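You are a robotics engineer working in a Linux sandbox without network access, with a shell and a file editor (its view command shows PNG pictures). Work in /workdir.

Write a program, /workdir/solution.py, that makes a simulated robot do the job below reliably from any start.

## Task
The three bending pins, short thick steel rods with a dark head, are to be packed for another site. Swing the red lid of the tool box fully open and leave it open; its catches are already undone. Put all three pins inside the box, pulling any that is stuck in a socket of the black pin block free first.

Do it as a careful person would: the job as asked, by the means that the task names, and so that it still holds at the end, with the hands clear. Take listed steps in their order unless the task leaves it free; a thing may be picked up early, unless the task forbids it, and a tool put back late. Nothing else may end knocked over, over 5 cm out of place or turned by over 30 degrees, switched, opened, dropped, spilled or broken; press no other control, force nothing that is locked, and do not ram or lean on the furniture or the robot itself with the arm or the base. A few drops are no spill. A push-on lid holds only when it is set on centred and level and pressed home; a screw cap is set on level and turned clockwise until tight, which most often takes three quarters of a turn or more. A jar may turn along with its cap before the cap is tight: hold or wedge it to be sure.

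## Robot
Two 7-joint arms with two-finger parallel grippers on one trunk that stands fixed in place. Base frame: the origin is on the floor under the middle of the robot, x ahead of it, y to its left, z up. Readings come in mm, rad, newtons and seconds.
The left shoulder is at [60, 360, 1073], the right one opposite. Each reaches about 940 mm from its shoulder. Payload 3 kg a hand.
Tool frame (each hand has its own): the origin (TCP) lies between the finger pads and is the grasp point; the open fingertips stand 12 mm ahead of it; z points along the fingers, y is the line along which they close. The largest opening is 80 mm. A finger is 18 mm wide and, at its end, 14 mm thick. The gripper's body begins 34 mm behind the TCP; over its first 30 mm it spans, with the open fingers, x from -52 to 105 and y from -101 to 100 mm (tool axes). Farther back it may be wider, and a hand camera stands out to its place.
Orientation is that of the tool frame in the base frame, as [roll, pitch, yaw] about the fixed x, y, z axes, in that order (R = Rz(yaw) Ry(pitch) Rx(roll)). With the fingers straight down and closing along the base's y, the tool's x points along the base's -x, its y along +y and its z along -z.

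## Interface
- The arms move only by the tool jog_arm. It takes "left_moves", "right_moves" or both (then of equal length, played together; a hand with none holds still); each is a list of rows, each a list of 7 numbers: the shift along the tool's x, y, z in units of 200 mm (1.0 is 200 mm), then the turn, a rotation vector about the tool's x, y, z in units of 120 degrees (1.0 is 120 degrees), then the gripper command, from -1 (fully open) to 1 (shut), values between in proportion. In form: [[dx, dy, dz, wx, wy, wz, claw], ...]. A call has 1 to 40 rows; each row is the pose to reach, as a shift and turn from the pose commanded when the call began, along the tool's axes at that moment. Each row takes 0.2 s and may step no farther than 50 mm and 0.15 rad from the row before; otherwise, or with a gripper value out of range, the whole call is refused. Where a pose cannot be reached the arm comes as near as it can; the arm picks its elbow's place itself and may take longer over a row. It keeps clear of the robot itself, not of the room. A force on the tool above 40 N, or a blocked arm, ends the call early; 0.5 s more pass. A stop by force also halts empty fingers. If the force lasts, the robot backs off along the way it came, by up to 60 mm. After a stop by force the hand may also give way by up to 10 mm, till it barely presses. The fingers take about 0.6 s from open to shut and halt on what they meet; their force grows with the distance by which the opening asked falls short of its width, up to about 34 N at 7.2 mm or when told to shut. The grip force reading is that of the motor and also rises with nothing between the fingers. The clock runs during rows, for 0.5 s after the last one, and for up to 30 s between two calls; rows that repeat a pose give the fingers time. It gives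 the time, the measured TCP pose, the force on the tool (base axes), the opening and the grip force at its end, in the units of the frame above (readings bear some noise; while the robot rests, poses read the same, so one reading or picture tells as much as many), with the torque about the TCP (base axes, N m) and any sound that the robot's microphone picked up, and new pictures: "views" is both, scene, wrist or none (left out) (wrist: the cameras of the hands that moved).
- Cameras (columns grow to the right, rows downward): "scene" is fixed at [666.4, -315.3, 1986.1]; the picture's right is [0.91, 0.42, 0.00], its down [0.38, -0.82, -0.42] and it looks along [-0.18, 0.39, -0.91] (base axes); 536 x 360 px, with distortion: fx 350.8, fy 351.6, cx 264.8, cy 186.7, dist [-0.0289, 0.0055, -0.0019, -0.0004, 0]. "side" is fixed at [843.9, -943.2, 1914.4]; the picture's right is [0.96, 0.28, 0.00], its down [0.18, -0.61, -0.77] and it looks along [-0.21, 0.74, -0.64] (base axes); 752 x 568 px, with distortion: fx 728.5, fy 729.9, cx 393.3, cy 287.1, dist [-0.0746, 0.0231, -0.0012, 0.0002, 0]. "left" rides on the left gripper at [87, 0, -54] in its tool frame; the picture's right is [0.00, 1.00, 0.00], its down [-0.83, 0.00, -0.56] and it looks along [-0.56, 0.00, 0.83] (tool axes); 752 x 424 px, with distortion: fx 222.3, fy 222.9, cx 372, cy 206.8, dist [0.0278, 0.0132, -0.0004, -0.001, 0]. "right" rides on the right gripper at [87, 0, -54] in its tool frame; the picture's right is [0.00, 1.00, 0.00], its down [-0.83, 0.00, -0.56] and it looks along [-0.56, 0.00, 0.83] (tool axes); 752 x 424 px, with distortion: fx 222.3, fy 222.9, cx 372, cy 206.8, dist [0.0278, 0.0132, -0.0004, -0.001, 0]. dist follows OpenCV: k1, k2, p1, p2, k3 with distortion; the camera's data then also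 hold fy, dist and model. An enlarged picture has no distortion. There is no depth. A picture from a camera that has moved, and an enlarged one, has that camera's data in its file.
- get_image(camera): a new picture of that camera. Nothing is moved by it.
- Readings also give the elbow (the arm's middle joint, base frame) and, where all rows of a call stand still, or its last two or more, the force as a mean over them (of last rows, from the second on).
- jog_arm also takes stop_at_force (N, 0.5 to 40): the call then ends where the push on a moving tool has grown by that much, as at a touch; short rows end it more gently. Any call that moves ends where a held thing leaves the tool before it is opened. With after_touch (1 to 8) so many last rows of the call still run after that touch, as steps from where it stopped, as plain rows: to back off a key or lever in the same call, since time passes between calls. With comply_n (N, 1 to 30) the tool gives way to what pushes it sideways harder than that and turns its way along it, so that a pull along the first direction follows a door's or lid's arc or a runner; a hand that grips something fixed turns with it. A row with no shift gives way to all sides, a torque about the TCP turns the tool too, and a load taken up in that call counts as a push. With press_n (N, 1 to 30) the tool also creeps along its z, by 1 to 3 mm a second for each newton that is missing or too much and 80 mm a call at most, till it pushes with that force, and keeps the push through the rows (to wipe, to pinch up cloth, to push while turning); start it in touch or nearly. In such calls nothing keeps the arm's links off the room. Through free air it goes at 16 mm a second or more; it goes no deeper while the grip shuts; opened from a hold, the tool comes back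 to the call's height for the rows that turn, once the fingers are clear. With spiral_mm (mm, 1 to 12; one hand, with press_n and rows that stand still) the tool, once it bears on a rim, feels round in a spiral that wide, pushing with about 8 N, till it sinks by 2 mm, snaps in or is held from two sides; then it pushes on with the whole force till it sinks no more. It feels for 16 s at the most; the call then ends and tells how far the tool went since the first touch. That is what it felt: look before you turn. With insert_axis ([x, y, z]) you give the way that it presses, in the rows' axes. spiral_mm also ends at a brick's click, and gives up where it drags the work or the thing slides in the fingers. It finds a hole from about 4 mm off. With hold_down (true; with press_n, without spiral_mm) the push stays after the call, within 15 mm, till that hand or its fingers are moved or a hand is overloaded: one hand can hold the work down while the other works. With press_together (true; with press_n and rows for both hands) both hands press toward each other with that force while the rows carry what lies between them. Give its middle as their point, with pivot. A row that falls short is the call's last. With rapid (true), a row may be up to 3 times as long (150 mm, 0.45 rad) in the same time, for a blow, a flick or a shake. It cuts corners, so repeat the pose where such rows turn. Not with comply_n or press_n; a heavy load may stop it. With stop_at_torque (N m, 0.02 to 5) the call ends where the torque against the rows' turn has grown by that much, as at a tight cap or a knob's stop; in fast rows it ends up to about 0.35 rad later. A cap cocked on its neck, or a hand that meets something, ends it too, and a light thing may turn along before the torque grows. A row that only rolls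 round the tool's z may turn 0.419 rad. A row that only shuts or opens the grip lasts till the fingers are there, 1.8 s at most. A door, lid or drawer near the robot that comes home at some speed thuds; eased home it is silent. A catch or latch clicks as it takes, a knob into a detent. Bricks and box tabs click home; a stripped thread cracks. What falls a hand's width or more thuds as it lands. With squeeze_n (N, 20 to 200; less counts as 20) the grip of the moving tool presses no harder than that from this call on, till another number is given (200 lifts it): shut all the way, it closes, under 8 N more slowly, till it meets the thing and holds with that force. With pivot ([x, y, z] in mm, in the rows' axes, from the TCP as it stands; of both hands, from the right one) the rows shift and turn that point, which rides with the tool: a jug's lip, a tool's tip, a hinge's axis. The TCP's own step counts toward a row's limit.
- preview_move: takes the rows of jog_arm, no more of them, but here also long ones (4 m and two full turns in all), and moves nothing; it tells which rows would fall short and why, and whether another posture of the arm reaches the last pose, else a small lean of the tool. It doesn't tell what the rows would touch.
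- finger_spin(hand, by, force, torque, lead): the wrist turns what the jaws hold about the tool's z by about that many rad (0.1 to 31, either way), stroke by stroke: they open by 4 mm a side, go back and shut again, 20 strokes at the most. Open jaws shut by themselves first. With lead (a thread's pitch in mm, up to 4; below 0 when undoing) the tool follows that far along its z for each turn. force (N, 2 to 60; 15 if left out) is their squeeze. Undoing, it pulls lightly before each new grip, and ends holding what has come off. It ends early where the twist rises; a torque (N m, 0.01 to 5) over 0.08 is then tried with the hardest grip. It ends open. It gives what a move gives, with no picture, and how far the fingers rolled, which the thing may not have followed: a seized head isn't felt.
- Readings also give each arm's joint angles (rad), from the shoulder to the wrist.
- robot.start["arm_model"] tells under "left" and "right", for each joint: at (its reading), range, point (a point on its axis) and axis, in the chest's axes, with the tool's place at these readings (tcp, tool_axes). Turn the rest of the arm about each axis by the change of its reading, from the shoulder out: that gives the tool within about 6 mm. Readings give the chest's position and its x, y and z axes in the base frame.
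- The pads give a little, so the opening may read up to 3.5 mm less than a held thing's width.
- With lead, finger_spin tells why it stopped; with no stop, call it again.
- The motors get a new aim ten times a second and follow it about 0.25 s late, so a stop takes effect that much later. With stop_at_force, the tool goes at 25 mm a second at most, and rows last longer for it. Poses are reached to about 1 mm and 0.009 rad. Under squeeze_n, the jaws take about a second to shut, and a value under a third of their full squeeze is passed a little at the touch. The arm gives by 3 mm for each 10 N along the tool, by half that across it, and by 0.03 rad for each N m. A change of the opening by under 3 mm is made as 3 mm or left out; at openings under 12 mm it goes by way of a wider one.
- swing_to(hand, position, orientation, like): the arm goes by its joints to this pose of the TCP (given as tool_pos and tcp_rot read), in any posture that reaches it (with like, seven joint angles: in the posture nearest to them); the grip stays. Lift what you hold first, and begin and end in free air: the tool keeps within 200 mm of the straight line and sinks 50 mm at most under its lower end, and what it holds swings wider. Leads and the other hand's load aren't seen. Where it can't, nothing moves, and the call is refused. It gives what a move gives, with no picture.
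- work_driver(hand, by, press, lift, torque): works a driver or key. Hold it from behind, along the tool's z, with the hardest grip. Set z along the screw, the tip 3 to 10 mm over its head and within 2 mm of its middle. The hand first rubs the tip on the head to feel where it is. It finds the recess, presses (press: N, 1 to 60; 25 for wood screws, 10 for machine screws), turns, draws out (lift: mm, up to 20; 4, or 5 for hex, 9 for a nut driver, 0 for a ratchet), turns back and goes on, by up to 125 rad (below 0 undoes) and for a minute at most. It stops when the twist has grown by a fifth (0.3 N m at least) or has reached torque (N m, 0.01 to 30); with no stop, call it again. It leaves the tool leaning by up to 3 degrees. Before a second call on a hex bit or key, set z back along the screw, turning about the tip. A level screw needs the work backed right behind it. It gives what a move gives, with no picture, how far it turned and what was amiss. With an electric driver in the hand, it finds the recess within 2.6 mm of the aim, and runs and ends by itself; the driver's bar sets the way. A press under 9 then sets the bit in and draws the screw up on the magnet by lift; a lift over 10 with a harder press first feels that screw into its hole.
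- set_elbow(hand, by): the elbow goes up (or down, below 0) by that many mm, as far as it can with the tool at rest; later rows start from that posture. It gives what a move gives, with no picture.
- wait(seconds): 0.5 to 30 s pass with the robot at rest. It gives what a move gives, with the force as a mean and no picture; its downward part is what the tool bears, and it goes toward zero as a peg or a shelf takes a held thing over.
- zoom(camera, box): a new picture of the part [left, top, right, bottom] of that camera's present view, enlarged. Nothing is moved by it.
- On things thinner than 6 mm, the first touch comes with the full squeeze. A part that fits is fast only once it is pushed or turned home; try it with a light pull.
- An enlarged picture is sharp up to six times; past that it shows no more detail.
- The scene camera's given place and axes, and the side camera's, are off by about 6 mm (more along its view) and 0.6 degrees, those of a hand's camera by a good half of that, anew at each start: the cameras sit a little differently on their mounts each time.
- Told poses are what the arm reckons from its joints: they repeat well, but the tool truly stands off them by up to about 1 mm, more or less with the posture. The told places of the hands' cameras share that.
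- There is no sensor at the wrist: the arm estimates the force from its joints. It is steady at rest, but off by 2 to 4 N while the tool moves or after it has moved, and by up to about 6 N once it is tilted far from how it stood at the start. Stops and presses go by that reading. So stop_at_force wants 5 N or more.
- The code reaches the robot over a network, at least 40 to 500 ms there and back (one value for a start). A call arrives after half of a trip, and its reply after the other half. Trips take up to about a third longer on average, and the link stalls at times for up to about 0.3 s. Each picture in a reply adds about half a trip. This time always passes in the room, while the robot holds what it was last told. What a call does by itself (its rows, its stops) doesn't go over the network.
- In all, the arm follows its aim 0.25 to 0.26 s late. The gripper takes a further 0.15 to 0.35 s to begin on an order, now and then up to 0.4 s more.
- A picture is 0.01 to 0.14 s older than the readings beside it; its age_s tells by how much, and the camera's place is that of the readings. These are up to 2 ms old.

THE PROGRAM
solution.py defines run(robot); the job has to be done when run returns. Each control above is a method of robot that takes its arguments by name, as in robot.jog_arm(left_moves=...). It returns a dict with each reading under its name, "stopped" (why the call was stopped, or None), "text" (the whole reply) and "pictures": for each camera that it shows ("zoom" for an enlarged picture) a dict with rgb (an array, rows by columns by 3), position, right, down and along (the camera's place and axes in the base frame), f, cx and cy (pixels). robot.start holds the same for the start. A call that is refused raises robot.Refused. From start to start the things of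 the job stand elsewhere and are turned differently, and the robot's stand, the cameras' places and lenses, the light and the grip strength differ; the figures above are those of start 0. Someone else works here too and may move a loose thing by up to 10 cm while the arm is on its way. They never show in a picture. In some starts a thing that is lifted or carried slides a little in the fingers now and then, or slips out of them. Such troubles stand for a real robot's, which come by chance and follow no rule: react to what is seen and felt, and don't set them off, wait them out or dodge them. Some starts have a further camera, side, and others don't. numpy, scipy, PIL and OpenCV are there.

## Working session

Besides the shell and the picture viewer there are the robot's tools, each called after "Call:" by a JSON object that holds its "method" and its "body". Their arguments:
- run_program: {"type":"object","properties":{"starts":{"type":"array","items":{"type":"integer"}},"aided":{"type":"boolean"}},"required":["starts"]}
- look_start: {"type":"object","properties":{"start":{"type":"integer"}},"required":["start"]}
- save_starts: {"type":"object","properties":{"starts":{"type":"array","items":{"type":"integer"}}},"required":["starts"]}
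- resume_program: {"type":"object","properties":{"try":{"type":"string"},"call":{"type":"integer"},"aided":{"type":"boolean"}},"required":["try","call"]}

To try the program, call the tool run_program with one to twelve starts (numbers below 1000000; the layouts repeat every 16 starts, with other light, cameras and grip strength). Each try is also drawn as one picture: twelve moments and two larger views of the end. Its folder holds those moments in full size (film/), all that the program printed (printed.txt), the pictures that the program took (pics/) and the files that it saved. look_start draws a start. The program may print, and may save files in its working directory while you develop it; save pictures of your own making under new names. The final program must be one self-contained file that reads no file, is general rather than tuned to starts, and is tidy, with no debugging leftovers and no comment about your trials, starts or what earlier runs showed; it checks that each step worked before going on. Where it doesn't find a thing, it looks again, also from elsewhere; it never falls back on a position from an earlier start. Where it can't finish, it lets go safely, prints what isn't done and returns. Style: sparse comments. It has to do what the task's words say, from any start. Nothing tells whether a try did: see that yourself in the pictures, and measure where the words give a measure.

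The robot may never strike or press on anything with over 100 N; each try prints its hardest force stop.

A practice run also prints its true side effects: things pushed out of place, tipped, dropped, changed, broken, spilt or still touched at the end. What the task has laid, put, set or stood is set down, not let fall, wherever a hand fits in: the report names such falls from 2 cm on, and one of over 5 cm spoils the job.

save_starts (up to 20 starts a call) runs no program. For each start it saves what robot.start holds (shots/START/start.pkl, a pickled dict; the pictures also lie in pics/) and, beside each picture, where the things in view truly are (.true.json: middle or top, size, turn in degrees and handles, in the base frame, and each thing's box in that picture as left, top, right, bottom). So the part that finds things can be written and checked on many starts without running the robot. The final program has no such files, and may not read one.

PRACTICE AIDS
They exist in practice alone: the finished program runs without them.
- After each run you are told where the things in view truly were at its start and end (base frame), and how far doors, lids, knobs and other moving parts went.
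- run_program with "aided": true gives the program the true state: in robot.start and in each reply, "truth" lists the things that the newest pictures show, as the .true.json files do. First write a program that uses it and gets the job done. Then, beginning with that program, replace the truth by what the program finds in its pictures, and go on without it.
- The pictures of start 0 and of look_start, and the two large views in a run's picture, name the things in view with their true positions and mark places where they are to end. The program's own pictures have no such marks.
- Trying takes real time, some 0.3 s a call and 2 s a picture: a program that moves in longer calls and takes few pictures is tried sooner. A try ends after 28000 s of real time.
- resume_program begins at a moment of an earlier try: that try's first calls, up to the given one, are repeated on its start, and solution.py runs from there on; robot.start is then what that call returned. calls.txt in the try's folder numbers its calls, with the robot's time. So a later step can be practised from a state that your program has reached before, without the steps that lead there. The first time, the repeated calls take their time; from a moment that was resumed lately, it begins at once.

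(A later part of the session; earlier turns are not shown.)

```bash
cd /workdir/dev; sed -n 1,420p p5_job.py
```

```text
SURVEY = [(620, -330, 180), (600, -60, 180), (640, -200, -90), (480, -200, 180), (560, -520, 180),
          (560, 200, 180), (560, 450, 180)]
TRUNK = solid([-90, 0, 1200], [110, 45, 500])
CLUTTER_HEIGHT = 270.0
BOX_SHIFT = 28.0
FINGER_ROOM = 38.0


class Job:
    def __init__(self, robot):
        self.robot, self.reply = robot, robot.start
        self.rng = np.random.default_rng(1)
        self.arms = [Arm(self, "right"), Arm(self, "left")]
        self.overviews = [arm.view(robot.start) for arm in self.arms]
        self.box = self.block = self.worktop = self.handovers = self.box_home = None
        self.loose, self.packed = [], []
        self.failed_picks, self.failed_lays, self.lost_at = [], [], []
        self.stock_taken = self.searched = self.box_shifted = False
        self.swings = self.relays = self.nudges = 0

    @property
    def bench(self):
        return self.box.origin[2] if self.box else BENCH

    @property
    def holder(self):
        return next((arm for arm in self.arms if arm.grip), None)

    @property
    def pins_missing(self):
        return len(self.loose) + len(self.packed) < PINS

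    def other(self, arm):
        return self.arms[1 - self.arms.index(arm)]

    # Getting about

    def room(self, arm, box=None, without=(), alone=False):
        """Whatever stands behind the job's things counts as a wall."""
        things = [box or self.box, self.block] + [pin for pin in self.loose if pin not in without]
        solids = [part for thing in things if thing for part in thing.solids()]
        farthest = max([650] + [centre[0] + np.abs(axes[0]) @ half for centre, axes, half in solids])
        back = max(farthest + 30, self.block.origin[0] + 120) if self.block else farthest + 120
        solids += [TRUNK, solid([back + 500, 0, self.bench], [500, 2000, CLUTTER_HEIGHT]),
                   solid([back + 540, 0, 1200], [500, 2000, 1000])]
        other = self.other(arm)
        centres, radii = other.chain.spheres(other.posture[None], other.chain.hand_spheres(80)[0])
        return Room(self.bench, solids, (centres[0] + Z * 5000 * alone, radii), self.worktop)

    def hazard(self, places):
        """An empty hand keeps high over the clutter; a pin is carried low and over bare wood."""
        height = places[:, 2] - self.bench
        if not self.holder:
            return 1 + 3 * ramp(height, 260, 120)
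        x, y, _ = self.box.local(places).T
        over_lid = ramp(np.maximum(np.abs(x + 170) - 70, np.abs(y) - BOX_HALF[1]), 50, 0)
        off_bench = ramp(self.worktop.margin(places), 110, 10) * ~self.box.covers(places)
        by_clutter = ramp(self.worktop.clearance(places - Z * height[:, None]), 140, 40)
        return 1 + (height / 150) ** 2 + 3 * over_lid + 4 * by_clutter + 20 * off_bench

    def plans(self, arm, options, rooms, opening, **how):
        if not options:
            return []
        return best_plans(arm.chain, options, rooms, arm.chain.hand_spheres(opening), self.rng, arm.posture, **how)

    def travel(self, arm, plans):
        """Swings to the first posture of the best plan that has a clear way, and gives that plan."""
        room, grip = self.room(arm), arm.grip
        hand = arm.chain.hand_spheres(arm.opening, grip.load() if grip else ())
        for plan in plans:
            router = Router(arm.chain, hand, room, self.hazard, [arm.posture, plan.postures[0]])
            hops = router.find(self.rng)
            if hops is None:
                continue
            arm.parked = False
            for hop in (router.eased(hops, self.rng) if grip else hops)[1:]:
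                there = arm.swing(hop)
                if grip:
                    self.check_hold(arm)
                if not there:
                    raise Trouble(f"the {arm.side} arm was stopped on its way")
            return plan
        raise Trouble(f"the {arm.side} arm has no clear way")

    def park(self, arm):
        if not arm.parked:
            place = np.array([280.0, -470.0 * arm.chain.mirror, 1380.0])
            options = [(0, [(place, hand_frame(yaw * DEG))], None) for yaw in range(0, 360, 45)]
            self.travel(arm, self.plans(arm, options, self.room(arm), 80))
            arm.parked = True

    def look(self, target, yaws, distance):
        options = look_options(target, yaws, distance)
        arms = sorted(self.arms, key=lambda arm: np.linalg.norm(arm.chain.point[0] - target) + 120 * arm.parked)
        for arm in [self.holder] if self.holder else arms:
            if self.plans(arm, options, self.room(arm, alone=True), 80):
                self.park(self.other(arm))
                self.travel(arm, self.plans(arm, options, self.room(arm), 80))
                if not arm.grip and arm.opening < 75:
                    arm.set_fingers(80)
                return arm.view()
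        raise Trouble("no arm can look there")

    def look_at_box(self, from_behind=False):
        box = self.box
        yaws = [(abs(k) * 0.1, box.yaw + np.pi * from_behind + k * DEG) for k in (0, -25, 25, -50, 50)]
        yaws += [(cost + 12, yaw + np.pi) for cost, yaw in yaws]
        if box.lid:
            return self.look(box.on_body([-20, 0, RIM]), yaws, 360)
        return self.look(box.on_body([20, 0, LID_TOP]), yaws, 280)

    def look_over_bench(self, places):
        """Gives a picture of each place that an arm can look at."""
        for x, y, yaw in places:
            yaws = [(abs(k) * 0.15, (yaw + k) * DEG) for k in (0, -20, 20, -45, 45)]
            try:
                yield self.look(np.array([x, y, self.bench]), yaws, 430)
            except Trouble as trouble:
                print("Skipping a look:", trouble)

    # Finding things

    def place_box(self, box):
        if self.box:
            self.packed = [Pin(box.on_body(self.box.local(pin.top)), box.axes @ self.box.axes.T @ pin.way)
                           for pin in self.packed]
            if np.linalg.norm(box.origin - self.box.origin) > 15:
                self.handovers = None
        self.box = box

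    def find_box(self):
        """Gives a near picture of the box; searches the bench if it is not where it was."""
        self.box = self.box or spot_box(self.overviews, self.bench)
        if self.box and not self.block:
            self.block = spot_block(self.overviews, self.box)
        elsewhere = self.look_over_bench(SURVEY[::-1])
        for _ in SURVEY:
            box = None
            if self.box:
                view = self.look_at_box()
                if box := refind_box(view, self.box):
                    self.place_box(box)
                    return view
                box = spot_box([view], self.bench)
            if not box and (view := next(elsewhere, None)):
                box = spot_box([view], self.bench)
            if box:
                self.place_box(box)
        raise Trouble("the tool box was not found")

    def take_stock(self):
        view = self.find_box()
        if not self.worktop:
            self.overviews.append(view)
        if self.box.lid > LID_UPRIGHT and not self.holder:
            seen = packed_pins([view], self.box)
            if len(seen) < len(self.packed):
                seen = max(seen, packed_pins([self.look_at_box(from_behind=True)], self.box), key=len)
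            self.packed = seen
        self.stock_taken = True

    def find_pins(self):
        views = []
        places = [(*place[:2], yaw) for place in self.lost_at for yaw in (180, -90, 90)]
        for view in self.look_over_bench(places + SURVEY):
            views.append(view)
            if len(views) >= 2:
                self.loose = self.pins_seen(views)
                if sum(self.failures(pin.middle, self.arms) < 2 for pin in self.loose) + len(self.packed) >= PINS:
                    break
        while self.pins_missing and (pin := pin_on_end(views, self.screens(), self.bench)):
            self.loose.append(pin)
        if self.block and self.pins_missing:
            self.find_stray_pins()
        if not self.worktop:
            self.worktop = Worktop(self.overviews + views, self.box, self.loose + [self.block])
        self.lost_at, self.searched = [], True

    def pins_seen(self, views):
        if not self.worktop or not self.block:
            self.block = spot_block(views, self.box) or self.block
        standing = standing_pins(views, self.box, self.block) if self.block else []
        screens = self.box.screens() + [part for pin in standing for part in pin.solids()]
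        lying = lying_pins(views, screens, self.block, BENCH_MIDDLE + Z * (self.bench + LYING_HEIGHT), BENCH_HALF)
        return standing + [pin for pin in lying if not self.block or pin.middle[0] < self.block.origin[0] + 110]

    def find_stray_pins(self):
        views = list(self.look_over_bench([(*self.block.origin[:2], yaw) for yaw in (180, -90, 90)]))
        while len(views) > 1 and self.pins_missing and (pin := stray_pin(views, self.screens(), self.block)):
            self.loose.append(pin)

    def screens(self):
        return self.box.screens() + [part for pin in self.loose for part in pin.solids()]

    def note_lost_pin(self, place):
        self.lost_at = [place]
        self.stock_taken = self.searched = False

    # The lid

    def lid_plans(self, arm, **how):
        angles = [self.box.lid, *np.linspace(self.box.lid, LID_OPEN, 9), LID_OPEN]
        rooms = [self.room(arm, replace(self.box, lid=angle), **how) for angle in angles]
        return self.plans(arm, lid_options(self.box), rooms, 80, with_fingers=False, tries=24)

    def open_lid(self):
        arm = max(self.arms, key=lambda one: best_score(self.lid_plans(one, alone=True)))
        self.park(self.other(arm))
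        plan = self.travel(arm, self.lid_plans(arm))
        self.stock_taken = False
        if not self.swings:
            self.box_home = self.box.origin
        try:
            if arm.opening < 78:
                arm.set_fingers(80)
            swing = self.reach_for_tab(arm, plan.note)
            arm.set_fingers(0, squeeze_n=20)
            self.swing_lid(arm, swing)
            self.box = self.box.opened
            self.swings += 1
        finally:
            arm.set_fingers(80)
            arm.jog([backed_off(arm.aim, 40 if self.box.lid == LID_OPEN else 90)])

    def reach_for_tab(self, arm, leans):
        for stops in ([60], [30, 0]):
            if leans[0] > STEEP:  # from more steeply above, the lid hides its tab
                box, share = fit([arm.view()], self.box, 12, turns=())
                if share < 0.35 or np.linalg.norm(box.origin - self.box.origin) > 10:
                    raise Trouble("the tab is not where it was")
                self.box = box
            swing = lid_swing(self.box, *leans, 36)
            if not arm.jog([backed_off(swing[0], distance) for distance in stops], 10, stop_at_force=10):
                raise Trouble("the hand met something on its way to the tab")
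        return swing

    def swing_lid(self, arm, swing):
        """If the hand is stopped before the lid stands upright, it eases the lid back."""
        for first in range(1, len(swing), 7):
            if abs(arm.opening - 2 * TAB_HALF[1]) > 5:
                raise Trouble("the tab is not in the fingers")
            if not arm.jog(swing[first:first + 7], 13, stop_at_force=18):
                reached = np.argmin([np.linalg.norm(place - arm.aim[0]) for place, _ in swing])
                if np.interp(reached, [0, len(swing) - 1], [self.box.lid, LID_OPEN]) > LID_UPRIGHT:
                    return
                arm.jog(swing[reached::-1], 13, stop_at_force=18)
                raise Trouble("the lid did not follow")

    def make_room_for_lid(self):
        """The lid rests on something behind the box, so the box is slid forward a little."""
        options = wall_options(self.box, self.box_home + heading(self.box.yaw) * BOX_SHIFT - self.box.origin)

        def plans(arm, **how):
            return self.plans(arm, options, self.room(arm, **how), APPROACH_OPENING, with_fingers=False)

        arm = max(self.arms, key=lambda one: best_score(plans(one, alone=True)))
        self.park(self.other(arm))
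        poses = self.travel(arm, plans(arm)).poses
        arm.set_fingers(APPROACH_OPENING)
        self.stock_taken = False
        try:
            if not arm.jog(poses[1:2], 10, stop_at_force=10):
                raise Trouble("the hand met something on its way to the box's wall")
            arm.set_fingers(0, squeeze_n=200)
            if not 0.5 < arm.opening < 12:
                raise Trouble("the fingers missed the box's wall")
            self.box_shifted = True
            arm.jog(poses[2:3], 5, stop_at_force=35)
            self.box = self.box.moved((arm.aim[0] - poses[1][0]) * [1, 1, 0], np.zeros(3))
        finally:
            arm.set_fingers(APPROACH_OPENING)
            arm.jog([raised(arm.aim, 60)])

    # The pins

    def check_hold(self, arm):
        if not arm.grip:
            raise Trouble("the pin slipped out of the fingers")

    def failures(self, place, arms, within=20):
        return sum(arm in arms and np.linalg.norm(tried - place) < within for arm, tried in self.failed_picks)

    def pick_plans(self, arm, pin, without=(), **how):
        """Grips with the fingers clear of the clutter come first; after a failure, others get their turn."""
        variety, options = 15 * self.failures(pin.middle, [arm]), []
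        for cost, poses, grip in pick_options(pin):
            place, frame = poses[2]
            gap = self.worktop.clearance(place + np.outer([-1, 1], frame[:, 1]) * (APPROACH_OPENING / 2 + 7)).min()
            options.append((cost + 40 * ramp(gap, 30, 0) + variety * self.rng.random(), poses, grip))
        return self.plans(arm, options, self.room(arm, without=[pin, *without], **how), APPROACH_OPENING)

    def pins_behind_lid(self):
        """Pins that could hardly be taken once the lid is open, and are better moved now."""
        def room(pin, **how):
            plans = (plan for arm in self.arms for plan in self.pick_plans(arm, pin, alone=True, **how))
            return max((plan.gap for plan in plans), default=0)

        return [pin for pin in self.loose if self.relays < PINS and self.failures(pin.middle, self.arms) < 2
                and (later := room(pin, box=self.box.opened, without=self.loose)) < 9 and room(pin) > later + 4]

    def nudge_plans(self, arm, pin, **how):
        """Pushes into the open, for a level pin that has no room for the fingers beside it."""
        room, options = self.room(arm, without=[pin], **how), []
        gap = room.gap_at(pin.middle[None])
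        if abs(pin.way[2]) > 0.05 or gap > FINGER_ROOM + 15 * self.failures(pin.middle, self.arms):
            return []
        for cost, poses, pushed in nudge_options(pin):
            ends = np.array([pushed.top, pushed.at(PIN_LENGTH)])
            track = np.linspace(poses[1][0], ends + Z * 10, 20).reshape(-1, 3)
            new_gap = room.gap_at(np.linspace(pushed.middle, pushed.middle + Z * 200, 5))
            if new_gap > gap + 15 and room.gap_at(track) > 5 and self.worktop.margin(ends).min() > 35:
                options.append((cost - 0.4 * min(new_gap, 90), poses, pushed))
        return self.plans(arm, options, room, 0, tries=6)

    def box_plans(self, arm, grip, **how):
        options = box_options(self.box, grip, self.packed, self.failed_lays, arm.chain.point[0])
        return self.plans(arm, options, self.room(arm, **how), RELEASE_OPENING, tries=8)

    def free_spots(self, pins):
        """Bare wood in front of the block and not far past it, away from the box and from these pins."""
        taken = self.box.screens() + [part for thing in pins + [self.block] if thing for part in thing.solids()]
        spots = self.worktop.spots[distance_to(self.worktop.spots + Z * 20, taken) > 75]
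        if not self.block:
            return spots
        block, box = self.block.origin, self.box.origin
        near = np.linalg.norm(spots - box, axis=1) < np.linalg.norm(block - box) + 150
        return spots[near & (spots[:, 0] < block[0] - 40)]

    def rate_handovers(self):
        """How well the arm that best reaches into the box could take a pin at each spot and yaw."""
        how = dict(box=self.box.opened, without=self.loose, alone=True)
        packer = max(self.arms, key=lambda arm: best_score(self.box_plans(arm, LEVEL_GRIP, **how)))
        options = []
        for spot, yaw in product(self.free_spots([]), YAWS):
            pin = bench_option(0, spot, yaw * DEG, LEVEL_GRIP)[2]
            for pitch in PITCHES:
                cost, poses, _ = lying_option(pin, False, pitch, 0, LEVEL_GRIP.reach)
                options.append((cost, poses[:3], (*spot[:2], yaw % 180)))
        plans = self.plans(packer, options, self.room(packer, **how), APPROACH_OPENING, tries=4, keep=None)
        return {plan.note: plan.score for plan in plans[::-1]}

    def relay_plans(self, arm, grip, without):
        """Places on the bench from which the pin can be taken to the box."""
        self.handovers = self.handovers or self.rate_handovers()
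        others = [pin for pin in self.loose + self.failed_lays if pin not in without]
        options = []
        for spot in self.free_spots(others):
            cost = (8 * ramp(self.worktop.margin(spot), 200, 80) + 12 * self.failures(spot, self.arms, 70)
                    + 8 * ramp(self.worktop.clearance(spot[None])[0], 130, 75))
            options += [bench_option(cost - score, spot, yaw * DEG, grip) for yaw in YAWS
                        if (score := self.handovers.get((*spot[:2], yaw % 180))) is not None]
        return self.plans(arm, options, self.room(arm, without=without, alone=True), RELEASE_OPENING, tries=6)

    def lay_plans(self, arm, grip, without=(), **how):
        """Into the box if there is room to spare, else onto the bench to be gripped anew."""
        lays, anyhow = self.box_plans(arm, grip, **how), self.relays > 1 or self.failed_lays
        yield from (plan for plan in lays if anyhow or plan.gap > 7 and crowding(plan.note, self.packed) < 5)
        yield from self.relay_plans(arm, grip, without)
        yield from lays

    def choose_pin(self, pins):
        """The arm and the pin that are easiest, best without a hand-over by way of the bench; or None."""
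        choices = []
        for arm in self.arms:
            picks = []
            for pin in pins:
                picks += [(plan.score - 20 * self.failures(pin.middle, [arm]) ** 2, plan.note, pin)
                          for plan in self.pick_plans(arm, pin, alone=True)[:1]]
            for score, grip, pin in sorted(picks, key=lambda pick: -pick[0]):
                if lay := next(self.lay_plans(arm, grip, [pin], alone=True), None):
                    choices.append((score + 100 * self.box.covers(lay.note.middle), arm, pin))
                    break
        return best_choice(choices)

    def fetch_pin(self):
        nudges = [(plan.score, arm, pin) for arm, pin in product(self.arms, self.loose)
                  for plan in self.nudge_plans(arm, pin, alone=True)]
        if nudges and self.nudges < 3:
            self.nudge(*best_choice(nudges))
        elif self.relays < 3 * PINS and (choice := self.choose_pin(self.loose)):
            self.pick(*choice)
        else:
            raise Trouble("no pin can be taken to the box")

    def nudge(self, arm, pin):
        self.nudges += 1
        self.park(self.other(arm))
        plan = self.travel(arm, self.nudge_plans(arm, pin))
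        arm.set_fingers(0, squeeze_n=20)
        self.loose.remove(pin)
        self.lost_at, self.searched = [plan.note.middle], False
        arm.jog(plan.poses[1:3], 10, stop_at_force=9)
        arm.jog([raised(arm.aim, 60)])

    def pick(self, arm, pin):
        self.park(self.other(arm))
        plans = self.pick_plans(arm, pin)
        self.failed_picks.append((arm, pin.middle))
        plan = self.travel(arm, plans)
        arm.set_fingers(APPROACH_OPENING)
        self.loose.remove(pin)
        poses, self.searched = plan.poses, False
        try:
            for stage in (1, 2):
                poses = self.aim_at_pin(arm, pin, plan)
                if not arm.jog(poses[1:stage + 1], 10, stop_at_force=9) and not arm.is_at(poses[2], 5):
                    raise Trouble("the hand met something on its way to the pin")
            arm.set_fingers(0, squeeze_n=200)
            if not plan.note.fits(arm.opening):
                raise Trouble("the fingers did not close on the pin alone")
            arm.grip = plan.note
            self.pull_free(arm, poses[2:])
        except Trouble:
            arm.grip, self.lost_at = None, [pin.middle]
            arm.set_fingers(APPROACH_OPENING)
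            arm.jog([poses[1], poses[0]] if arm.is_at(poses[2], 30) else [poses[0]])
            raise
        self.failed_picks.pop()

    def aim_at_pin(self, arm, pin, plan):
```

Call:
{"method": "run_program", "body": {"starts": [348,349,350,351,364,365,366,367,380,381,382,383], "aided": false}}

```text
start 348: the program ran to its end; ended at 333 s after 141 calls; force stops 0; side effects: none; picture: runs/049_start348/film.png
truly, at the start (base frame, mm): tool box lid middle [628.0, 306.0, 1067.0], turned to -0.0 degrees (shut 0.0, open 105.0); bending pin middle [748.0, -180.0, 965.0], turned 0.0 degrees; tool box middle [629.0, 306.0, 963.0], turned -100.0 degrees; bending pin middle [748.0, -80.0, 965.0], turned 0.0 degrees; bending pin middle [570.0, -267.0, 910.0], turned 0.0 degrees; right tool box catch middle [481.0, 218.0, 986.0], turned to 90.0 degrees (shut 0.0, open 90.0)
truly, at the end (base frame, mm): tool box lid middle [805.0, 277.0, 1118.0], turned to 105.0 degrees (shut 0.0, open 105.0); bending pin middle [624.0, 284.0, 915.0], turned 79.0 degrees; tool box middle [630.0, 307.0, 963.0], turned -100.0 degrees; bending pin middle [639.0, 228.0, 914.0], turned -101.0 degrees; bending pin middle [660.0, 330.0, 914.0], turned 80.0 degrees; vice jaw middle [408.0, 510.0, 970.0], slid to -0.0 (shut 0.0, open 80.0); vice screw bar middle [333.0, 510.0, 946.0], turned to -0.0 degrees (shut 0.0, open 200.0)
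truly, parts that move: tool box lid turns from 0 (shut) to 105 (open) degrees: -0 at the start, -0 to 105 on the way, 105 at the end; right tool box catch turns from 0 (shut) to 90 (open) degrees: 90 at the start, 90 to 90 on the way, 90 at the end; left tool box catch turns from 0 (shut) to 90 (open) degrees: 90 at the start, 90 to 90 on the way, 90 at the end; anti-spatter spray bottle trigger turns from 0 (shut) to 20 (open) degrees: -0 at the start, -0 to -0 on the way, -0 at the end; vice jaw slides from 0 (shut) to 80 (open) mm: -0 at the start, -0 to -0 on the way, -0 at the end; vice screw bar turns from 0 (shut) to 200 (open) degrees: -0 at the start, -0 to -0 on the way, -0 at the end; left workbench drawer slides from 0 (shut) to 415 (open) mm: 0 at the start, 0 to 0 on the way, 0 at the end
Trouble: the pin slipped out of the fingers
Trouble: the pin slipped out of the fingers
Done: the lid is open and the pins are in the box

start 349: the program ran to its end; ended at 436 s after 206 calls; force stops 0; side effects: none; picture: runs/049_start349/film.png
truly, at the start (base frame, mm): tool box lid middle [621.0, 146.0, 1067.0], turned to -0.0 degrees (shut 0.0, open 105.0); bending pin middle [798.0, -180.0, 965.0], turned 0.0 degrees; tool box middle [621.0, 145.0, 963.0], turned -177.0 degrees; bending pin middle [798.0, -80.0, 965.0], turned 0.0 degrees; bending pin middle [620.0, -267.0, 910.0], turned 0.0 degrees; right tool box catch middle [503.0, 271.0, 986.0], turned to 90.0 degrees (shut 0.0, open 90.0)
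truly, at the end (base frame, mm): tool box lid middle [628.0, -34.0, 1118.0], turned to 105.0 degrees (shut 0.0, open 105.0); bending pin middle [554.0, 141.0, 915.0], turned 24.0 degrees; tool box middle [620.0, 144.0, 963.0], turned -177.0 degrees; bending pin middle [658.0, 121.0, 915.0], turned -20.0 degrees; bending pin middle [591.0, 172.0, 914.0], turned 22.0 degrees; vice screw bar middle [383.0, 510.0, 946.0], turned to -0.0 degrees (shut 0.0, open 200.0); vice jaw middle [458.0, 510.0, 970.0], slid to -0.0 (shut 0.0, open 80.0)
truly, parts that move: tool box lid turns from 0 (shut) to 105 (open) degrees: -0 at the start, -0 to 105 on the way, 105 at the end; right tool box catch turns from 0 (shut) to 90 (open) degrees: 90 at the start, 90 to 90 on the way, 90 at the end; left tool box catch turns from 0 (shut) to 90 (open) degrees: 90 at the start, 90 to 90 on the way, 90 at the end; vice jaw slides from 0 (shut) to 80 (open) mm: -0 at the start, -0 to -0 on the way, -0 at the end; vice screw bar turns from 0 (shut) to 200 (open) degrees: -0 at the start, -0 to -0 on the way, -0 at the end; anti-spatter spray bottle trigger turns from 0 (shut) to 20 (open) degrees: -0 at the start, -0 to -0 on the way, -0 at the end
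Trouble: the pin slipped out of the fingers
Trouble: the pin slipped out of the fingers
Done: the lid is open and the pins are in the box

start 350: the program ran to its end; ended at 255 s after 104 calls; force stops 0; side effects: none; picture: runs/049_start350/film.png
truly, at the start (base frame, mm): tool box lid middle [572.0, 317.0, 1067.0], turned to -0.0 degrees (shut 0.0, open 105.0); bending pin middle [748.0, -180.0, 965.0], turned 0.0 degrees; tool box middle [572.0, 316.0, 963.0], turned -177.0 degrees; bending pin middle [748.0, -80.0, 965.0], turned 0.0 degrees; bending pin middle [570.0, -267.0, 910.0], turned 0.0 degrees; right tool box catch middle [453.0, 441.0, 986.0], turned to 90.0 degrees (shut 0.0, open 90.0)
truly, at the end (base frame, mm): tool box lid middle [580.0, 137.0, 1118.0], turned to 105.0 degrees (shut 0.0, open 105.0); bending pin middle [542.0, 311.0, 915.0], turned -179.0 degrees; tool box middle [571.0, 315.0, 963.0], turned -177.0 degrees; bending pin middle [494.0, 306.0, 915.0], turned -179.0 degrees; bending pin middle [588.0, 334.0, 914.0], turned -177.0 degrees; right tool box catch middle [452.0, 441.0, 986.0], turned to 90.0 degrees (shut 0.0, open 90.0); vice jaw middle [408.0, 510.0, 970.0], slid to -0.0 (shut 0.0, open 80.0); vice screw bar middle [333.0, 510.0, 946.0], turned to -0.0 degrees (shut 0.0, open 200.0)
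truly, parts that move: tool box lid turns from 0 (shut) to 105 (open) degrees: -0 at the start, -0 to 105 on the way, 105 at the end; right tool box catch turns from 0 (shut) to 90 (open) degrees: 90 at the start, 90 to 90 on the way, 90 at the end; left tool box catch turns from 0 (shut) to 90 (open) degrees: 90 at the start, 90 to 90 on the way, 90 at the end; vice jaw slides from 0 (shut) to 80 (open) mm: -0 at the start, -0 to -0 on the way, -0 at the end; anti-spatter spray bottle trigger turns from 0 (shut) to 20 (open) degrees: -0 at the start, -0 to -0 on the way, -0 at the end; vice screw bar turns from 0 (shut) to 200 (open) degrees: -0 at the start, -0 to -0 on the way, -0 at the end; right workbench drawer slides from 0 (shut) to 415 (open) mm: 0 at the start, 0 to 0 on the way, 0 at the end
Done: the lid is open and the pins are in the box

start 351: the program ran to its end; ended at 219 s after 97 calls; force stops 0; side effects: none; picture: runs/049_start351/film.png
truly, at the start (base frame, mm): tool box lid middle [519.0, 95.0, 1067.0], turned to -0.0 degrees (shut 0.0, open 105.0); bending pin middle [748.0, -230.0, 965.0], turned 0.0 degrees; tool box middle [520.0, 95.0, 963.0], turned -95.0 degrees; bending pin middle [748.0, -130.0, 965.0], turned 0.0 degrees; bending pin middle [570.0, -317.0, 910.0], turned 0.0 degrees
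truly, at the end (base frame, mm): tool box lid middle [698.0, 81.0, 1118.0], turned to 105.0 degrees (shut 0.0, open 105.0); bending pin middle [521.0, 71.0, 915.0], turned 87.0 degrees; tool box middle [521.0, 97.0, 963.0], turned -95.0 degrees; bending pin middle [524.0, 119.0, 914.0], turned 85.0 degrees; bending pin middle [533.0, 23.0, 914.0], turned 85.0 degrees; vice jaw middle [408.0, 460.0, 970.0], slid to -0.0 (shut 0.0, open 80.0)
truly, parts that move: tool box lid turns from 0 (shut) to 105 (open) degrees: -0 at the start, -0 to 105 on the way, 105 at the end; left tool box catch turns from 0 (shut) to 90 (open) degrees: 90 at the start, 90 to 90 on the way, 90 at the end; right tool box catch turns from 0 (shut) to 90 (open) degrees: 90 at the start, 90 to 90 on the way, 90 at the end; vice jaw slides from 0 (shut) to 80 (open) mm: -0 at the start, -0 to -0 on the way, -0 at the end; vice screw bar turns from 0 (shut) to 200 (open) degrees: -0 at the start, -0 to -0 on the way, -0 at the end; left workbench drawer slides from 0 (shut) to 415 (open) mm: 0 at the start, 0 to 0 on the way, 0 at the end; anti-spatter spray bottle trigger turns from 0 (shut) to 20 (open) degrees: -0 at the start, -0 to -0 on the way, -0 at the end; right workbench drawer slides from 0 (shut) to 415 (open) mm: 0 at the start, 0 to 0 on the way, 0 at the end
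Done: the lid is open and the pins are in the box

start 364: the program ran to its end; ended at 226 s after 95 calls; force stops 0; side effects: none; picture: runs/049_start364/film.png
truly, at the start (base frame, mm): tool box lid middle [628.0, 306.0, 1067.0], turned to -0.0 degrees (shut 0.0, open 105.0); bending pin middle [748.0, -180.0, 965.0], turned 0.0 degrees; tool box middle [629.0, 306.0, 963.0], turned -100.0 degrees; bending pin middle [748.0, -80.0, 965.0], turned 0.0 degrees; bending pin middle [570.0, -267.0, 910.0], turned 0.0 degrees
truly, at the end (base frame, mm): tool box lid middle [806.0, 278.0, 1118.0], turned to 105.0 degrees (shut 0.0, open 105.0); bending pin middle [625.0, 286.0, 915.0], turned 79.0 degrees; tool box middle [631.0, 308.0, 963.0], turned -100.0 degrees; bending pin middle [623.0, 234.0, 915.0], turned -102.0 degrees; bending pin middle [659.0, 324.0, 915.0], turned 81.0 degrees; vice jaw middle [408.0, 510.0, 970.0], slid to -0.0 (shut 0.0, open 80.0); vice screw bar middle [333.0, 510.0, 946.0], turned to -0.0 degrees (shut 0.0, open 200.0)
truly, parts that move: tool box lid turns from 0 (shut) to 105 (open) degrees: -0 at the start, -0 to 105 on the way, 105 at the end; left tool box catch turns from 0 (shut) to 90 (open) degrees: 90 at the start, 90 to 90 on the way, 90 at the end; right tool box catch turns from 0 (shut) to 90 (open) degrees: 90 at the start, 90 to 90 on the way, 90 at the end; anti-spatter spray bottle trigger turns from 0 (shut) to 20 (open) degrees: -0 at the start, -0 to -0 on the way, -0 at the end; vice jaw slides from 0 (shut) to 80 (open) mm: -0 at the start, -0 to -0 on the way, -0 at the end; vice screw bar turns from 0 (shut) to 200 (open) degrees: -0 at the start, -0 to -0 on the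 way, -0 at the end
Done: the lid is open and the pins are in the box

start 365: the program ran to its end; ended at 520 s after 249 calls; force stops 0; side effects: none; picture: runs/049_start365/film.png
truly, at the start (base frame, mm): tool box lid middle [621.0, 146.0, 1067.0], turned to -0.0 degrees (shut 0.0, open 105.0); bending pin middle [798.0, -180.0, 965.0], turned 0.0 degrees; tool box middle [621.0, 145.0, 963.0], turned -177.0 degrees; bending pin middle [798.0, -80.0, 965.0], turned 0.0 degrees; bending pin middle [620.0, -267.0, 910.0], turned 0.0 degrees; right tool box catch middle [503.0, 271.0, 986.0], turned to 90.0 degrees (shut 0.0, open 90.0)
truly, at the end (base frame, mm): tool box lid middle [627.0, -34.0, 1118.0], turned to 105.0 degrees (shut 0.0, open 105.0); bending pin middle [553.0, 140.0, 915.0], turned 23.0 degrees; tool box middle [619.0, 144.0, 963.0], turned -177.0 degrees; bending pin middle [589.0, 162.0, 915.0], turned 24.0 degrees; bending pin middle [654.0, 160.0, 915.0], turned 1.0 degrees; vice screw bar middle [383.0, 510.0, 946.0], turned to -0.0 degrees (shut 0.0, open 200.0); vice jaw middle [458.0, 510.0, 970.0], slid to -0.0 (shut 0.0, open 80.0)
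truly, parts that move: tool box lid turns from 0 (shut) to 105 (open) degrees: -0 at the start, -0 to 105 on the way, 105 at the end; right tool box catch turns from 0 (shut) to 90 (open) degrees: 90 at the start, 90 to 90 on the way, 90 at the end; left tool box catch turns from 0 (shut) to 90 (open) degrees: 90 at the start, 90 to 90 on the way, 90 at the end; vice jaw slides from 0 (shut) to 80 (open) mm: -0 at the start, -0 to -0 on the way, -0 at the end; vice screw bar turns from 0 (shut) to 200 (open) degrees: -0 at the start, -0 to -0 on the way, -0 at the end; anti-spatter spray bottle trigger turns from 0 (shut) to 20 (open) degrees: -0 at the start, -0 to -0 on the way, -0 at the end
Trouble: the pin slipped out of the fingers
Trouble: the pin slipped out of the fingers
Trouble: the pin slipped out of the fingers
Trouble: the pin has been moved
Trouble: the pin slipped out of the fingers
Done: the lid is open and the pins are in the box

start 366: the program ran to its end; ended at 248 s after 102 calls; force stops 0; side effects: none; picture: runs/049_start366/film.png
truly, at the start (base frame, mm): tool box lid middle [572.0, 317.0, 1067.0], turned to -0.0 degrees (shut 0.0, open 105.0); bending pin middle [748.0, -180.0, 965.0], turned 0.0 degrees; tool box middle [572.0, 316.0, 963.0], turned -177.0 degrees; bending pin middle [748.0, -80.0, 965.0], turned 0.0 degrees; bending pin middle [570.0, -267.0, 910.0], turned 0.0 degrees; right tool box catch middle [453.0, 441.0, 986.0], turned to 90.0 degrees (shut 0.0, open 90.0)
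truly, at the end (base frame, mm): tool box lid middle [582.0, 138.0, 1118.0], turned to 105.0 degrees (shut 0.0, open 105.0); bending pin middle [545.0, 309.0, 915.0], turned -178.0 degrees; tool box middle [572.0, 315.0, 963.0], turned -177.0 degrees; bending pin middle [497.0, 308.0, 915.0], turned -179.0 degrees; bending pin middle [599.0, 338.0, 914.0], turned -177.0 degrees; right tool box catch middle [452.0, 440.0, 986.0], turned to 90.0 degrees (shut 0.0, open 90.0); vice jaw middle [408.0, 510.0, 970.0], slid to -0.0 (shut 0.0, open 80.0); vice screw bar middle [333.0, 510.0, 946.0], turned to -0.0 degrees (shut 0.0, open 200.0)
truly, parts that move: tool box lid turns from 0 (shut) to 105 (open) degrees: -0 at the start, -0 to 105 on the way, 105 at the end; right tool box catch turns from 0 (shut) to 90 (open) degrees: 90 at the start, 90 to 90 on the way, 90 at the end; left tool box catch turns from 0 (shut) to 90 (open) degrees: 90 at the start, 90 to 90 on the way, 90 at the end; vice jaw slides from 0 (shut) to 80 (open) mm: -0 at the start, -0 to -0 on the way, -0 at the end; anti-spatter spray bottle trigger turns from 0 (shut) to 20 (open) degrees: -0 at the start, -0 to -0 on the way, -0 at the end; vice screw bar turns from 0 (shut) to 200 (open) degrees: -0 at the start, -0 to -0 on the way, -0 at the end
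Done: the lid is open and the pins are in the box

start 367: the program ran to its end; ended at 221 s after 94 calls; force stops 0; side effects: none; picture: runs/049_start367/film.png
truly, at the start (base frame, mm): tool box lid middle [519.0, 95.0, 1067.0], turned to -0.0 degrees (shut 0.0, open 105.0); bending pin middle [748.0, -230.0, 965.0], turned 0.0 degrees; tool box middle [520.0, 95.0, 963.0], turned -95.0 degrees; bending pin middle [748.0, -130.0, 965.0], turned 0.0 degrees; bending pin middle [570.0, -317.0, 910.0], turned 0.0 degrees
truly, at the end (base frame, mm): tool box lid middle [698.0, 81.0, 1118.0], turned to 105.0 degrees (shut 0.0, open 105.0); bending pin middle [523.0, 67.0, 915.0], turned 87.0 degrees; tool box middle [521.0, 97.0, 963.0], turned -95.0 degrees; bending pin middle [525.0, 113.0, 915.0], turned 85.0 degrees; bending pin middle [534.0, 18.0, 915.0], turned 85.0 degrees; vice jaw middle [408.0, 460.0, 970.0], slid to -0.0 (shut 0.0, open 80.0); vice screw bar middle [333.0, 460.0, 946.0], turned to -0.0 degrees (shut 0.0, open 200.0)
truly, parts that move: tool box lid turns from 0 (shut) to 105 (open) degrees: -0 at the start, -0 to 105 on the way, 105 at the end; left tool box catch turns from 0 (shut) to 90 (open) degrees: 90 at the start, 90 to 90 on the way, 90 at the end; right tool box catch turns from 0 (shut) to 90 (open) degrees: 90 at the start, 90 to 90 on the way, 90 at the end; vice jaw slides from 0 (shut) to 80 (open) mm: -0 at the start, -0 to -0 on the way, -0 at the end; vice screw bar turns from 0 (shut) to 200 (open) degrees: -0 at the start, -0 to -0 on the way, -0 at the end; anti-spatter spray bottle trigger turns from 0 (shut) to 20 (open) degrees: -0 at the start, -0 to -0 on the way, -0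 at the end
Done: the lid is open and the pins are in the box

start 380: the program ran to its end; ended at 226 s after 94 calls; force stops 0; side effects: none; picture: runs/049_start380/film.png
truly, at the start (base frame, mm): tool box lid middle [628.0, 306.0, 1067.0], turned to -0.0 degrees (shut 0.0, open 105.0); bending pin middle [748.0, -180.0, 965.0], turned 0.0 degrees; tool box middle [629.0, 306.0, 963.0], turned -100.0 degrees; bending pin middle [748.0, -80.0, 965.0], turned 0.0 degrees; bending pin middle [570.0, -267.0, 910.0], turned 0.0 degrees
truly, at the end (base frame, mm): tool box lid middle [805.0, 278.0, 1118.0], turned to 105.0 degrees (shut 0.0, open 105.0); bending pin middle [625.0, 283.0, 915.0], turned 80.0 degrees; tool box middle [630.0, 308.0, 963.0], turned -100.0 degrees; bending pin middle [623.0, 232.0, 915.0], turned -102.0 degrees; bending pin middle [658.0, 323.0, 914.0], turned 81.0 degrees; vice jaw middle [408.0, 510.0, 970.0], slid to -0.0 (shut 0.0, open 80.0); vice screw bar middle [333.0, 510.0, 946.0], turned to -0.0 degrees (shut 0.0, open 200.0)
truly, parts that move: tool box lid turns from 0 (shut) to 105 (open) degrees: -0 at the start, -0 to 105 on the way, 105 at the end; right tool box catch turns from 0 (shut) to 90 (open) degrees: 90 at the start, 90 to 90 on the way, 90 at the end; left tool box catch turns from 0 (shut) to 90 (open) degrees: 90 at the start, 90 to 90 on the way, 90 at the end; anti-spatter spray bottle trigger turns from 0 (shut) to 20 (open) degrees: -0 at the start, -0 to -0 on the way, -0 at the end; vice jaw slides from 0 (shut) to 80 (open) mm: -0 at the start, -0 to -0 on the way, -0 at the end; vice screw bar turns from 0 (shut) to 200 (open) degrees: -0 at the start, -0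 to -0 on the way, -0 at the end
Done: the lid is open and the pins are in the box

start 381: the program ran to its end; ended at 311 s after 126 calls; force stops 0; side effects: none; picture: runs/049_start381/film.png
truly, at the start (base frame, mm): tool box lid middle [621.0, 146.0, 1067.0], turned to -0.0 degrees (shut 0.0, open 105.0); bending pin middle [798.0, -180.0, 965.0], turned 0.0 degrees; tool box middle [621.0, 145.0, 963.0], turned -177.0 degrees; bending pin middle [798.0, -80.0, 965.0], turned 0.0 degrees; bending pin middle [620.0, -267.0, 910.0], turned 0.0 degrees
truly, at the end (base frame, mm): tool box lid middle [629.0, -33.0, 1118.0], turned to 105.0 degrees (shut 0.0, open 105.0); bending pin middle [555.0, 138.0, 915.0], turned 25.0 degrees; tool box middle [620.0, 144.0, 963.0], turned -177.0 degrees; bending pin middle [665.0, 124.0, 914.0], turned 3.0 degrees; bending pin middle [618.0, 173.0, 915.0], turned 3.0 degrees; vice screw bar middle [383.0, 510.0, 946.0], turned to -0.0 degrees (shut 0.0, open 200.0); vice jaw middle [458.0, 510.0, 970.0], slid to -0.0 (shut 0.0, open 80.0)
truly, parts that move: tool box lid turns from 0 (shut) to 105 (open) degrees: -0 at the start, -0 to 105 on the way, 105 at the end; right tool box catch turns from 0 (shut) to 90 (open) degrees: 90 at the start, 90 to 90 on the way, 90 at the end; left tool box catch turns from 0 (shut) to 90 (open) degrees: 90 at the start, 90 to 90 on the way, 90 at the end; vice jaw slides from 0 (shut) to 80 (open) mm: -0 at the start, -0 to -0 on the way, -0 at the end; vice screw bar turns from 0 (shut) to 200 (open) degrees: -0 at the start, -0 to -0 on the way, -0 at the end; anti-spatter spray bottle trigger turns from 0 (shut) to 20 (open) degrees: -0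 at the start, -0 to -0 on the way, -0 at the end
Done: the lid is open and the pins are in the box

start 382: the program ran to its end; ended at 269 s after 104 calls; force stops 0; side effects: none; picture: runs/049_start382/film.png
truly, at the start (base frame, mm): tool box lid middle [572.0, 317.0, 1067.0], turned to -0.0 degrees (shut 0.0, open 105.0); bending pin middle [748.0, -180.0, 965.0], turned 0.0 degrees; tool box middle [572.0, 316.0, 963.0], turned -177.0 degrees; bending pin middle [748.0, -80.0, 965.0], turned 0.0 degrees; bending pin middle [570.0, -267.0, 910.0], turned 0.0 degrees
truly, at the end (base frame, mm): tool box lid middle [581.0, 138.0, 1118.0], turned to 105.0 degrees (shut 0.0, open 105.0); bending pin middle [567.0, 311.0, 915.0], turned 161.0 degrees; tool box middle [571.0, 315.0, 963.0], turned -177.0 degrees; bending pin middle [498.0, 304.0, 915.0], turned -179.0 degrees; bending pin middle [630.0, 333.0, 915.0], turned -177.0 degrees; right tool box catch middle [452.0, 441.0, 986.0], turned to 90.0 degrees (shut 0.0, open 90.0); vice jaw middle [408.0, 510.0, 970.0], slid to -0.0 (shut 0.0, open 80.0); vice screw bar middle [333.0, 510.0, 946.0], turned to -0.0 degrees (shut 0.0, open 200.0)
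truly, parts that move: tool box lid turns from 0 (shut) to 105 (open) degrees: -0 at the start, -0 to 105 on the way, 105 at the end; right tool box catch turns from 0 (shut) to 90 (open) degrees: 90 at the start, 90 to 90 on the way, 90 at the end; left tool box catch turns from 0 (shut) to 90 (open) degrees: 90 at the start, 90 to 90 on the way, 90 at the end; vice jaw slides from 0 (shut) to 80 (open) mm: -0 at the start, -0 to -0 on the way, -0 at the end; anti-spatter spray bottle trigger turns from 0 (shut) to 20 (open) degrees: -0 at the start, -0 to -0 on the way, -0 at the end; vice screw bar turns from 0 (shut) to 200 (open) degrees: -0 at the start, -0 to -0 on the way, -0 at the end
Done: the lid is open and the pins are in the box

start 383: the program ran to its end; ended at 233 s after 96 calls; force stops 0; side effects: none; picture: runs/049_start383/film.png
truly, at the start (base frame, mm): tool box lid middle [519.0, 95.0, 1067.0], turned to -0.0 degrees (shut 0.0, open 105.0); bending pin middle [748.0, -230.0, 965.0], turned 0.0 degrees; tool box middle [520.0, 95.0, 963.0], turned -95.0 degrees; bending pin middle [748.0, -130.0, 965.0], turned 0.0 degrees; bending pin middle [570.0, -317.0, 910.0], turned 0.0 degrees; left tool box catch middle [399.0, 218.0, 986.0], turned to 90.0 degrees (shut 0.0, open 90.0)
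truly, at the end (base frame, mm): tool box lid middle [698.0, 80.0, 1118.0], turned to 105.0 degrees (shut 0.0, open 105.0); bending pin middle [522.0, 65.0, 915.0], turned 86.0 degrees; tool box middle [521.0, 96.0, 963.0], turned -95.0 degrees; bending pin middle [525.0, 116.0, 915.0], turned 84.0 degrees; bending pin middle [533.0, 17.0, 914.0], turned 84.0 degrees; vice jaw middle [408.0, 460.0, 970.0], slid to -0.0 (shut 0.0, open 80.0); vice screw bar middle [333.0, 460.0, 946.0], turned to -0.0 degrees (shut 0.0, open 200.0)
truly, parts that move: tool box lid turns from 0 (shut) to 105 (open) degrees: -0 at the start, -0 to 105 on the way, 105 at the end; left tool box catch turns from 0 (shut) to 90 (open) degrees: 90 at the start, 90 to 90 on the way, 90 at the end; right tool box catch turns from 0 (shut) to 90 (open) degrees: 90 at the start, 90 to 90 on the way, 90 at the end; vice jaw slides from 0 (shut) to 80 (open) mm: -0 at the start, -0 to -0 on the way, -0 at the end; vice screw bar turns from 0 (shut) to 200 (open) degrees: -0 at the start, -0 to -0 on the way, -0 at the end; anti-spatter spray bottle trigger turns from 0 (shut) to 20 (open) degrees: -0 at the start, -0 to -0 on the way, -0 at the end
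Done: the lid is open and the pins are in the box
```

View /workdir/runs/049_start365/film.png

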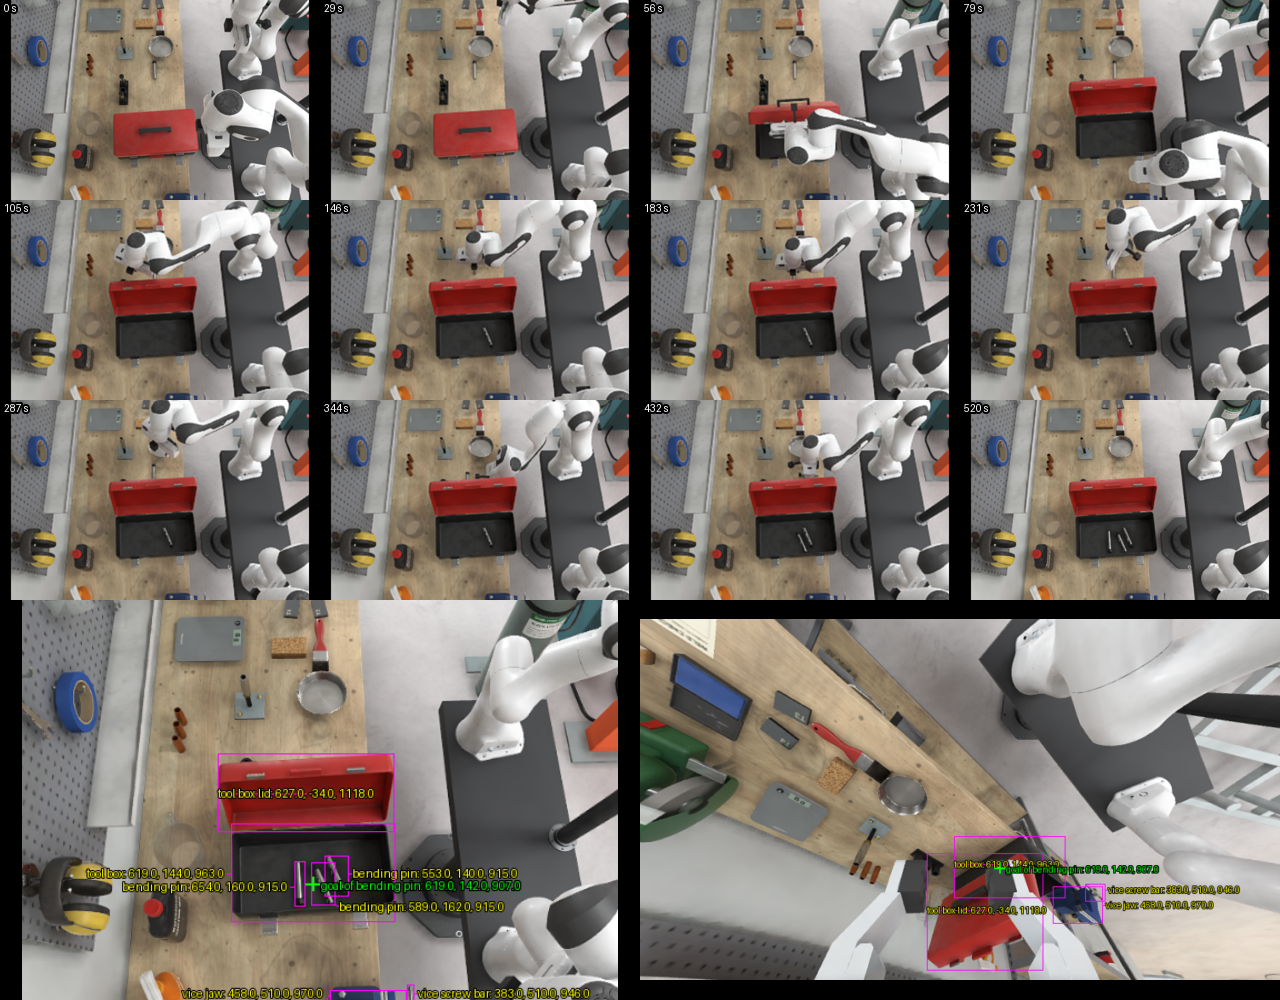

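```bash
cd /workdir; cmp solution.py runs/049_start383/solution.py && cmp solution.py runs/048_start336/solution.py && echo same; grep -nE "open\(|pickle|truth|imwrite|\.save|np\.load|TODO|DEBUG|start[0-9]|os\.|sys\." solution.py; grep -nE "^(import|from) " solution.py; grep -n "print(" solution.py; grep -n "#" solution.py; cat runs/04[89]_start*/printed.txt | sort | uniq -c; grep -l "slipped" runs/04[89]_start*/printed.txt; sed -n '/^def run/,$p' solution.py
```

```text
same
5:from dataclasses import dataclass, replace
6:from itertools import product
8:import cv2
9:import numpy as np
10:from scipy import ndimage
11:from scipy.spatial.transform import Rotation
1319:                print("Skipping a look:", trouble)
1710:            print("Trouble:", trouble)
1736:        print("Not done: " + "; ".join(undone) if undone else "Done: the lid is open and the pins are in the box")
16:# Tool box, in its own frame: x to the front, y along the hinge, z up from the bench.
24:# Pins and pin block.
139:        else:  # seen at a low angle, the lid's sides mirror the bench and don't look red
191:        if not self.upright:  # the shaft's flanks mirror the wood, so only a narrower band looks like steel
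313:        return np.minimum(room, postures[:, 3] - 0.55)  # the arm is straight near 0.47
1236:    # Getting about
1321:    # Finding things
1399:    # The lid
1427:            if leans[0] > STEEP:  # from more steeply above, the lid hides its tab
1474:    # The pins
1661:            arm.set_fingers(RELEASE_OPENING + 4 * (arm.opening > 22))  # also frees a pin caught behind the pads
1677:    # The whole
     24 Done: the lid is open and the pins are in the box
      3 Trouble: the pin has been moved
      2 Trouble: the pin met something on its way down
      1 Trouble: the pin slipped as it was laid
     13 Trouble: the pin slipped out of the fingers
runs/048_start343/printed.txt
runs/048_start344/printed.txt
runs/049_start348/printed.txt
runs/049_start349/printed.txt
runs/049_start365/printed.txt
def run(robot):
    Job(robot).do()
```

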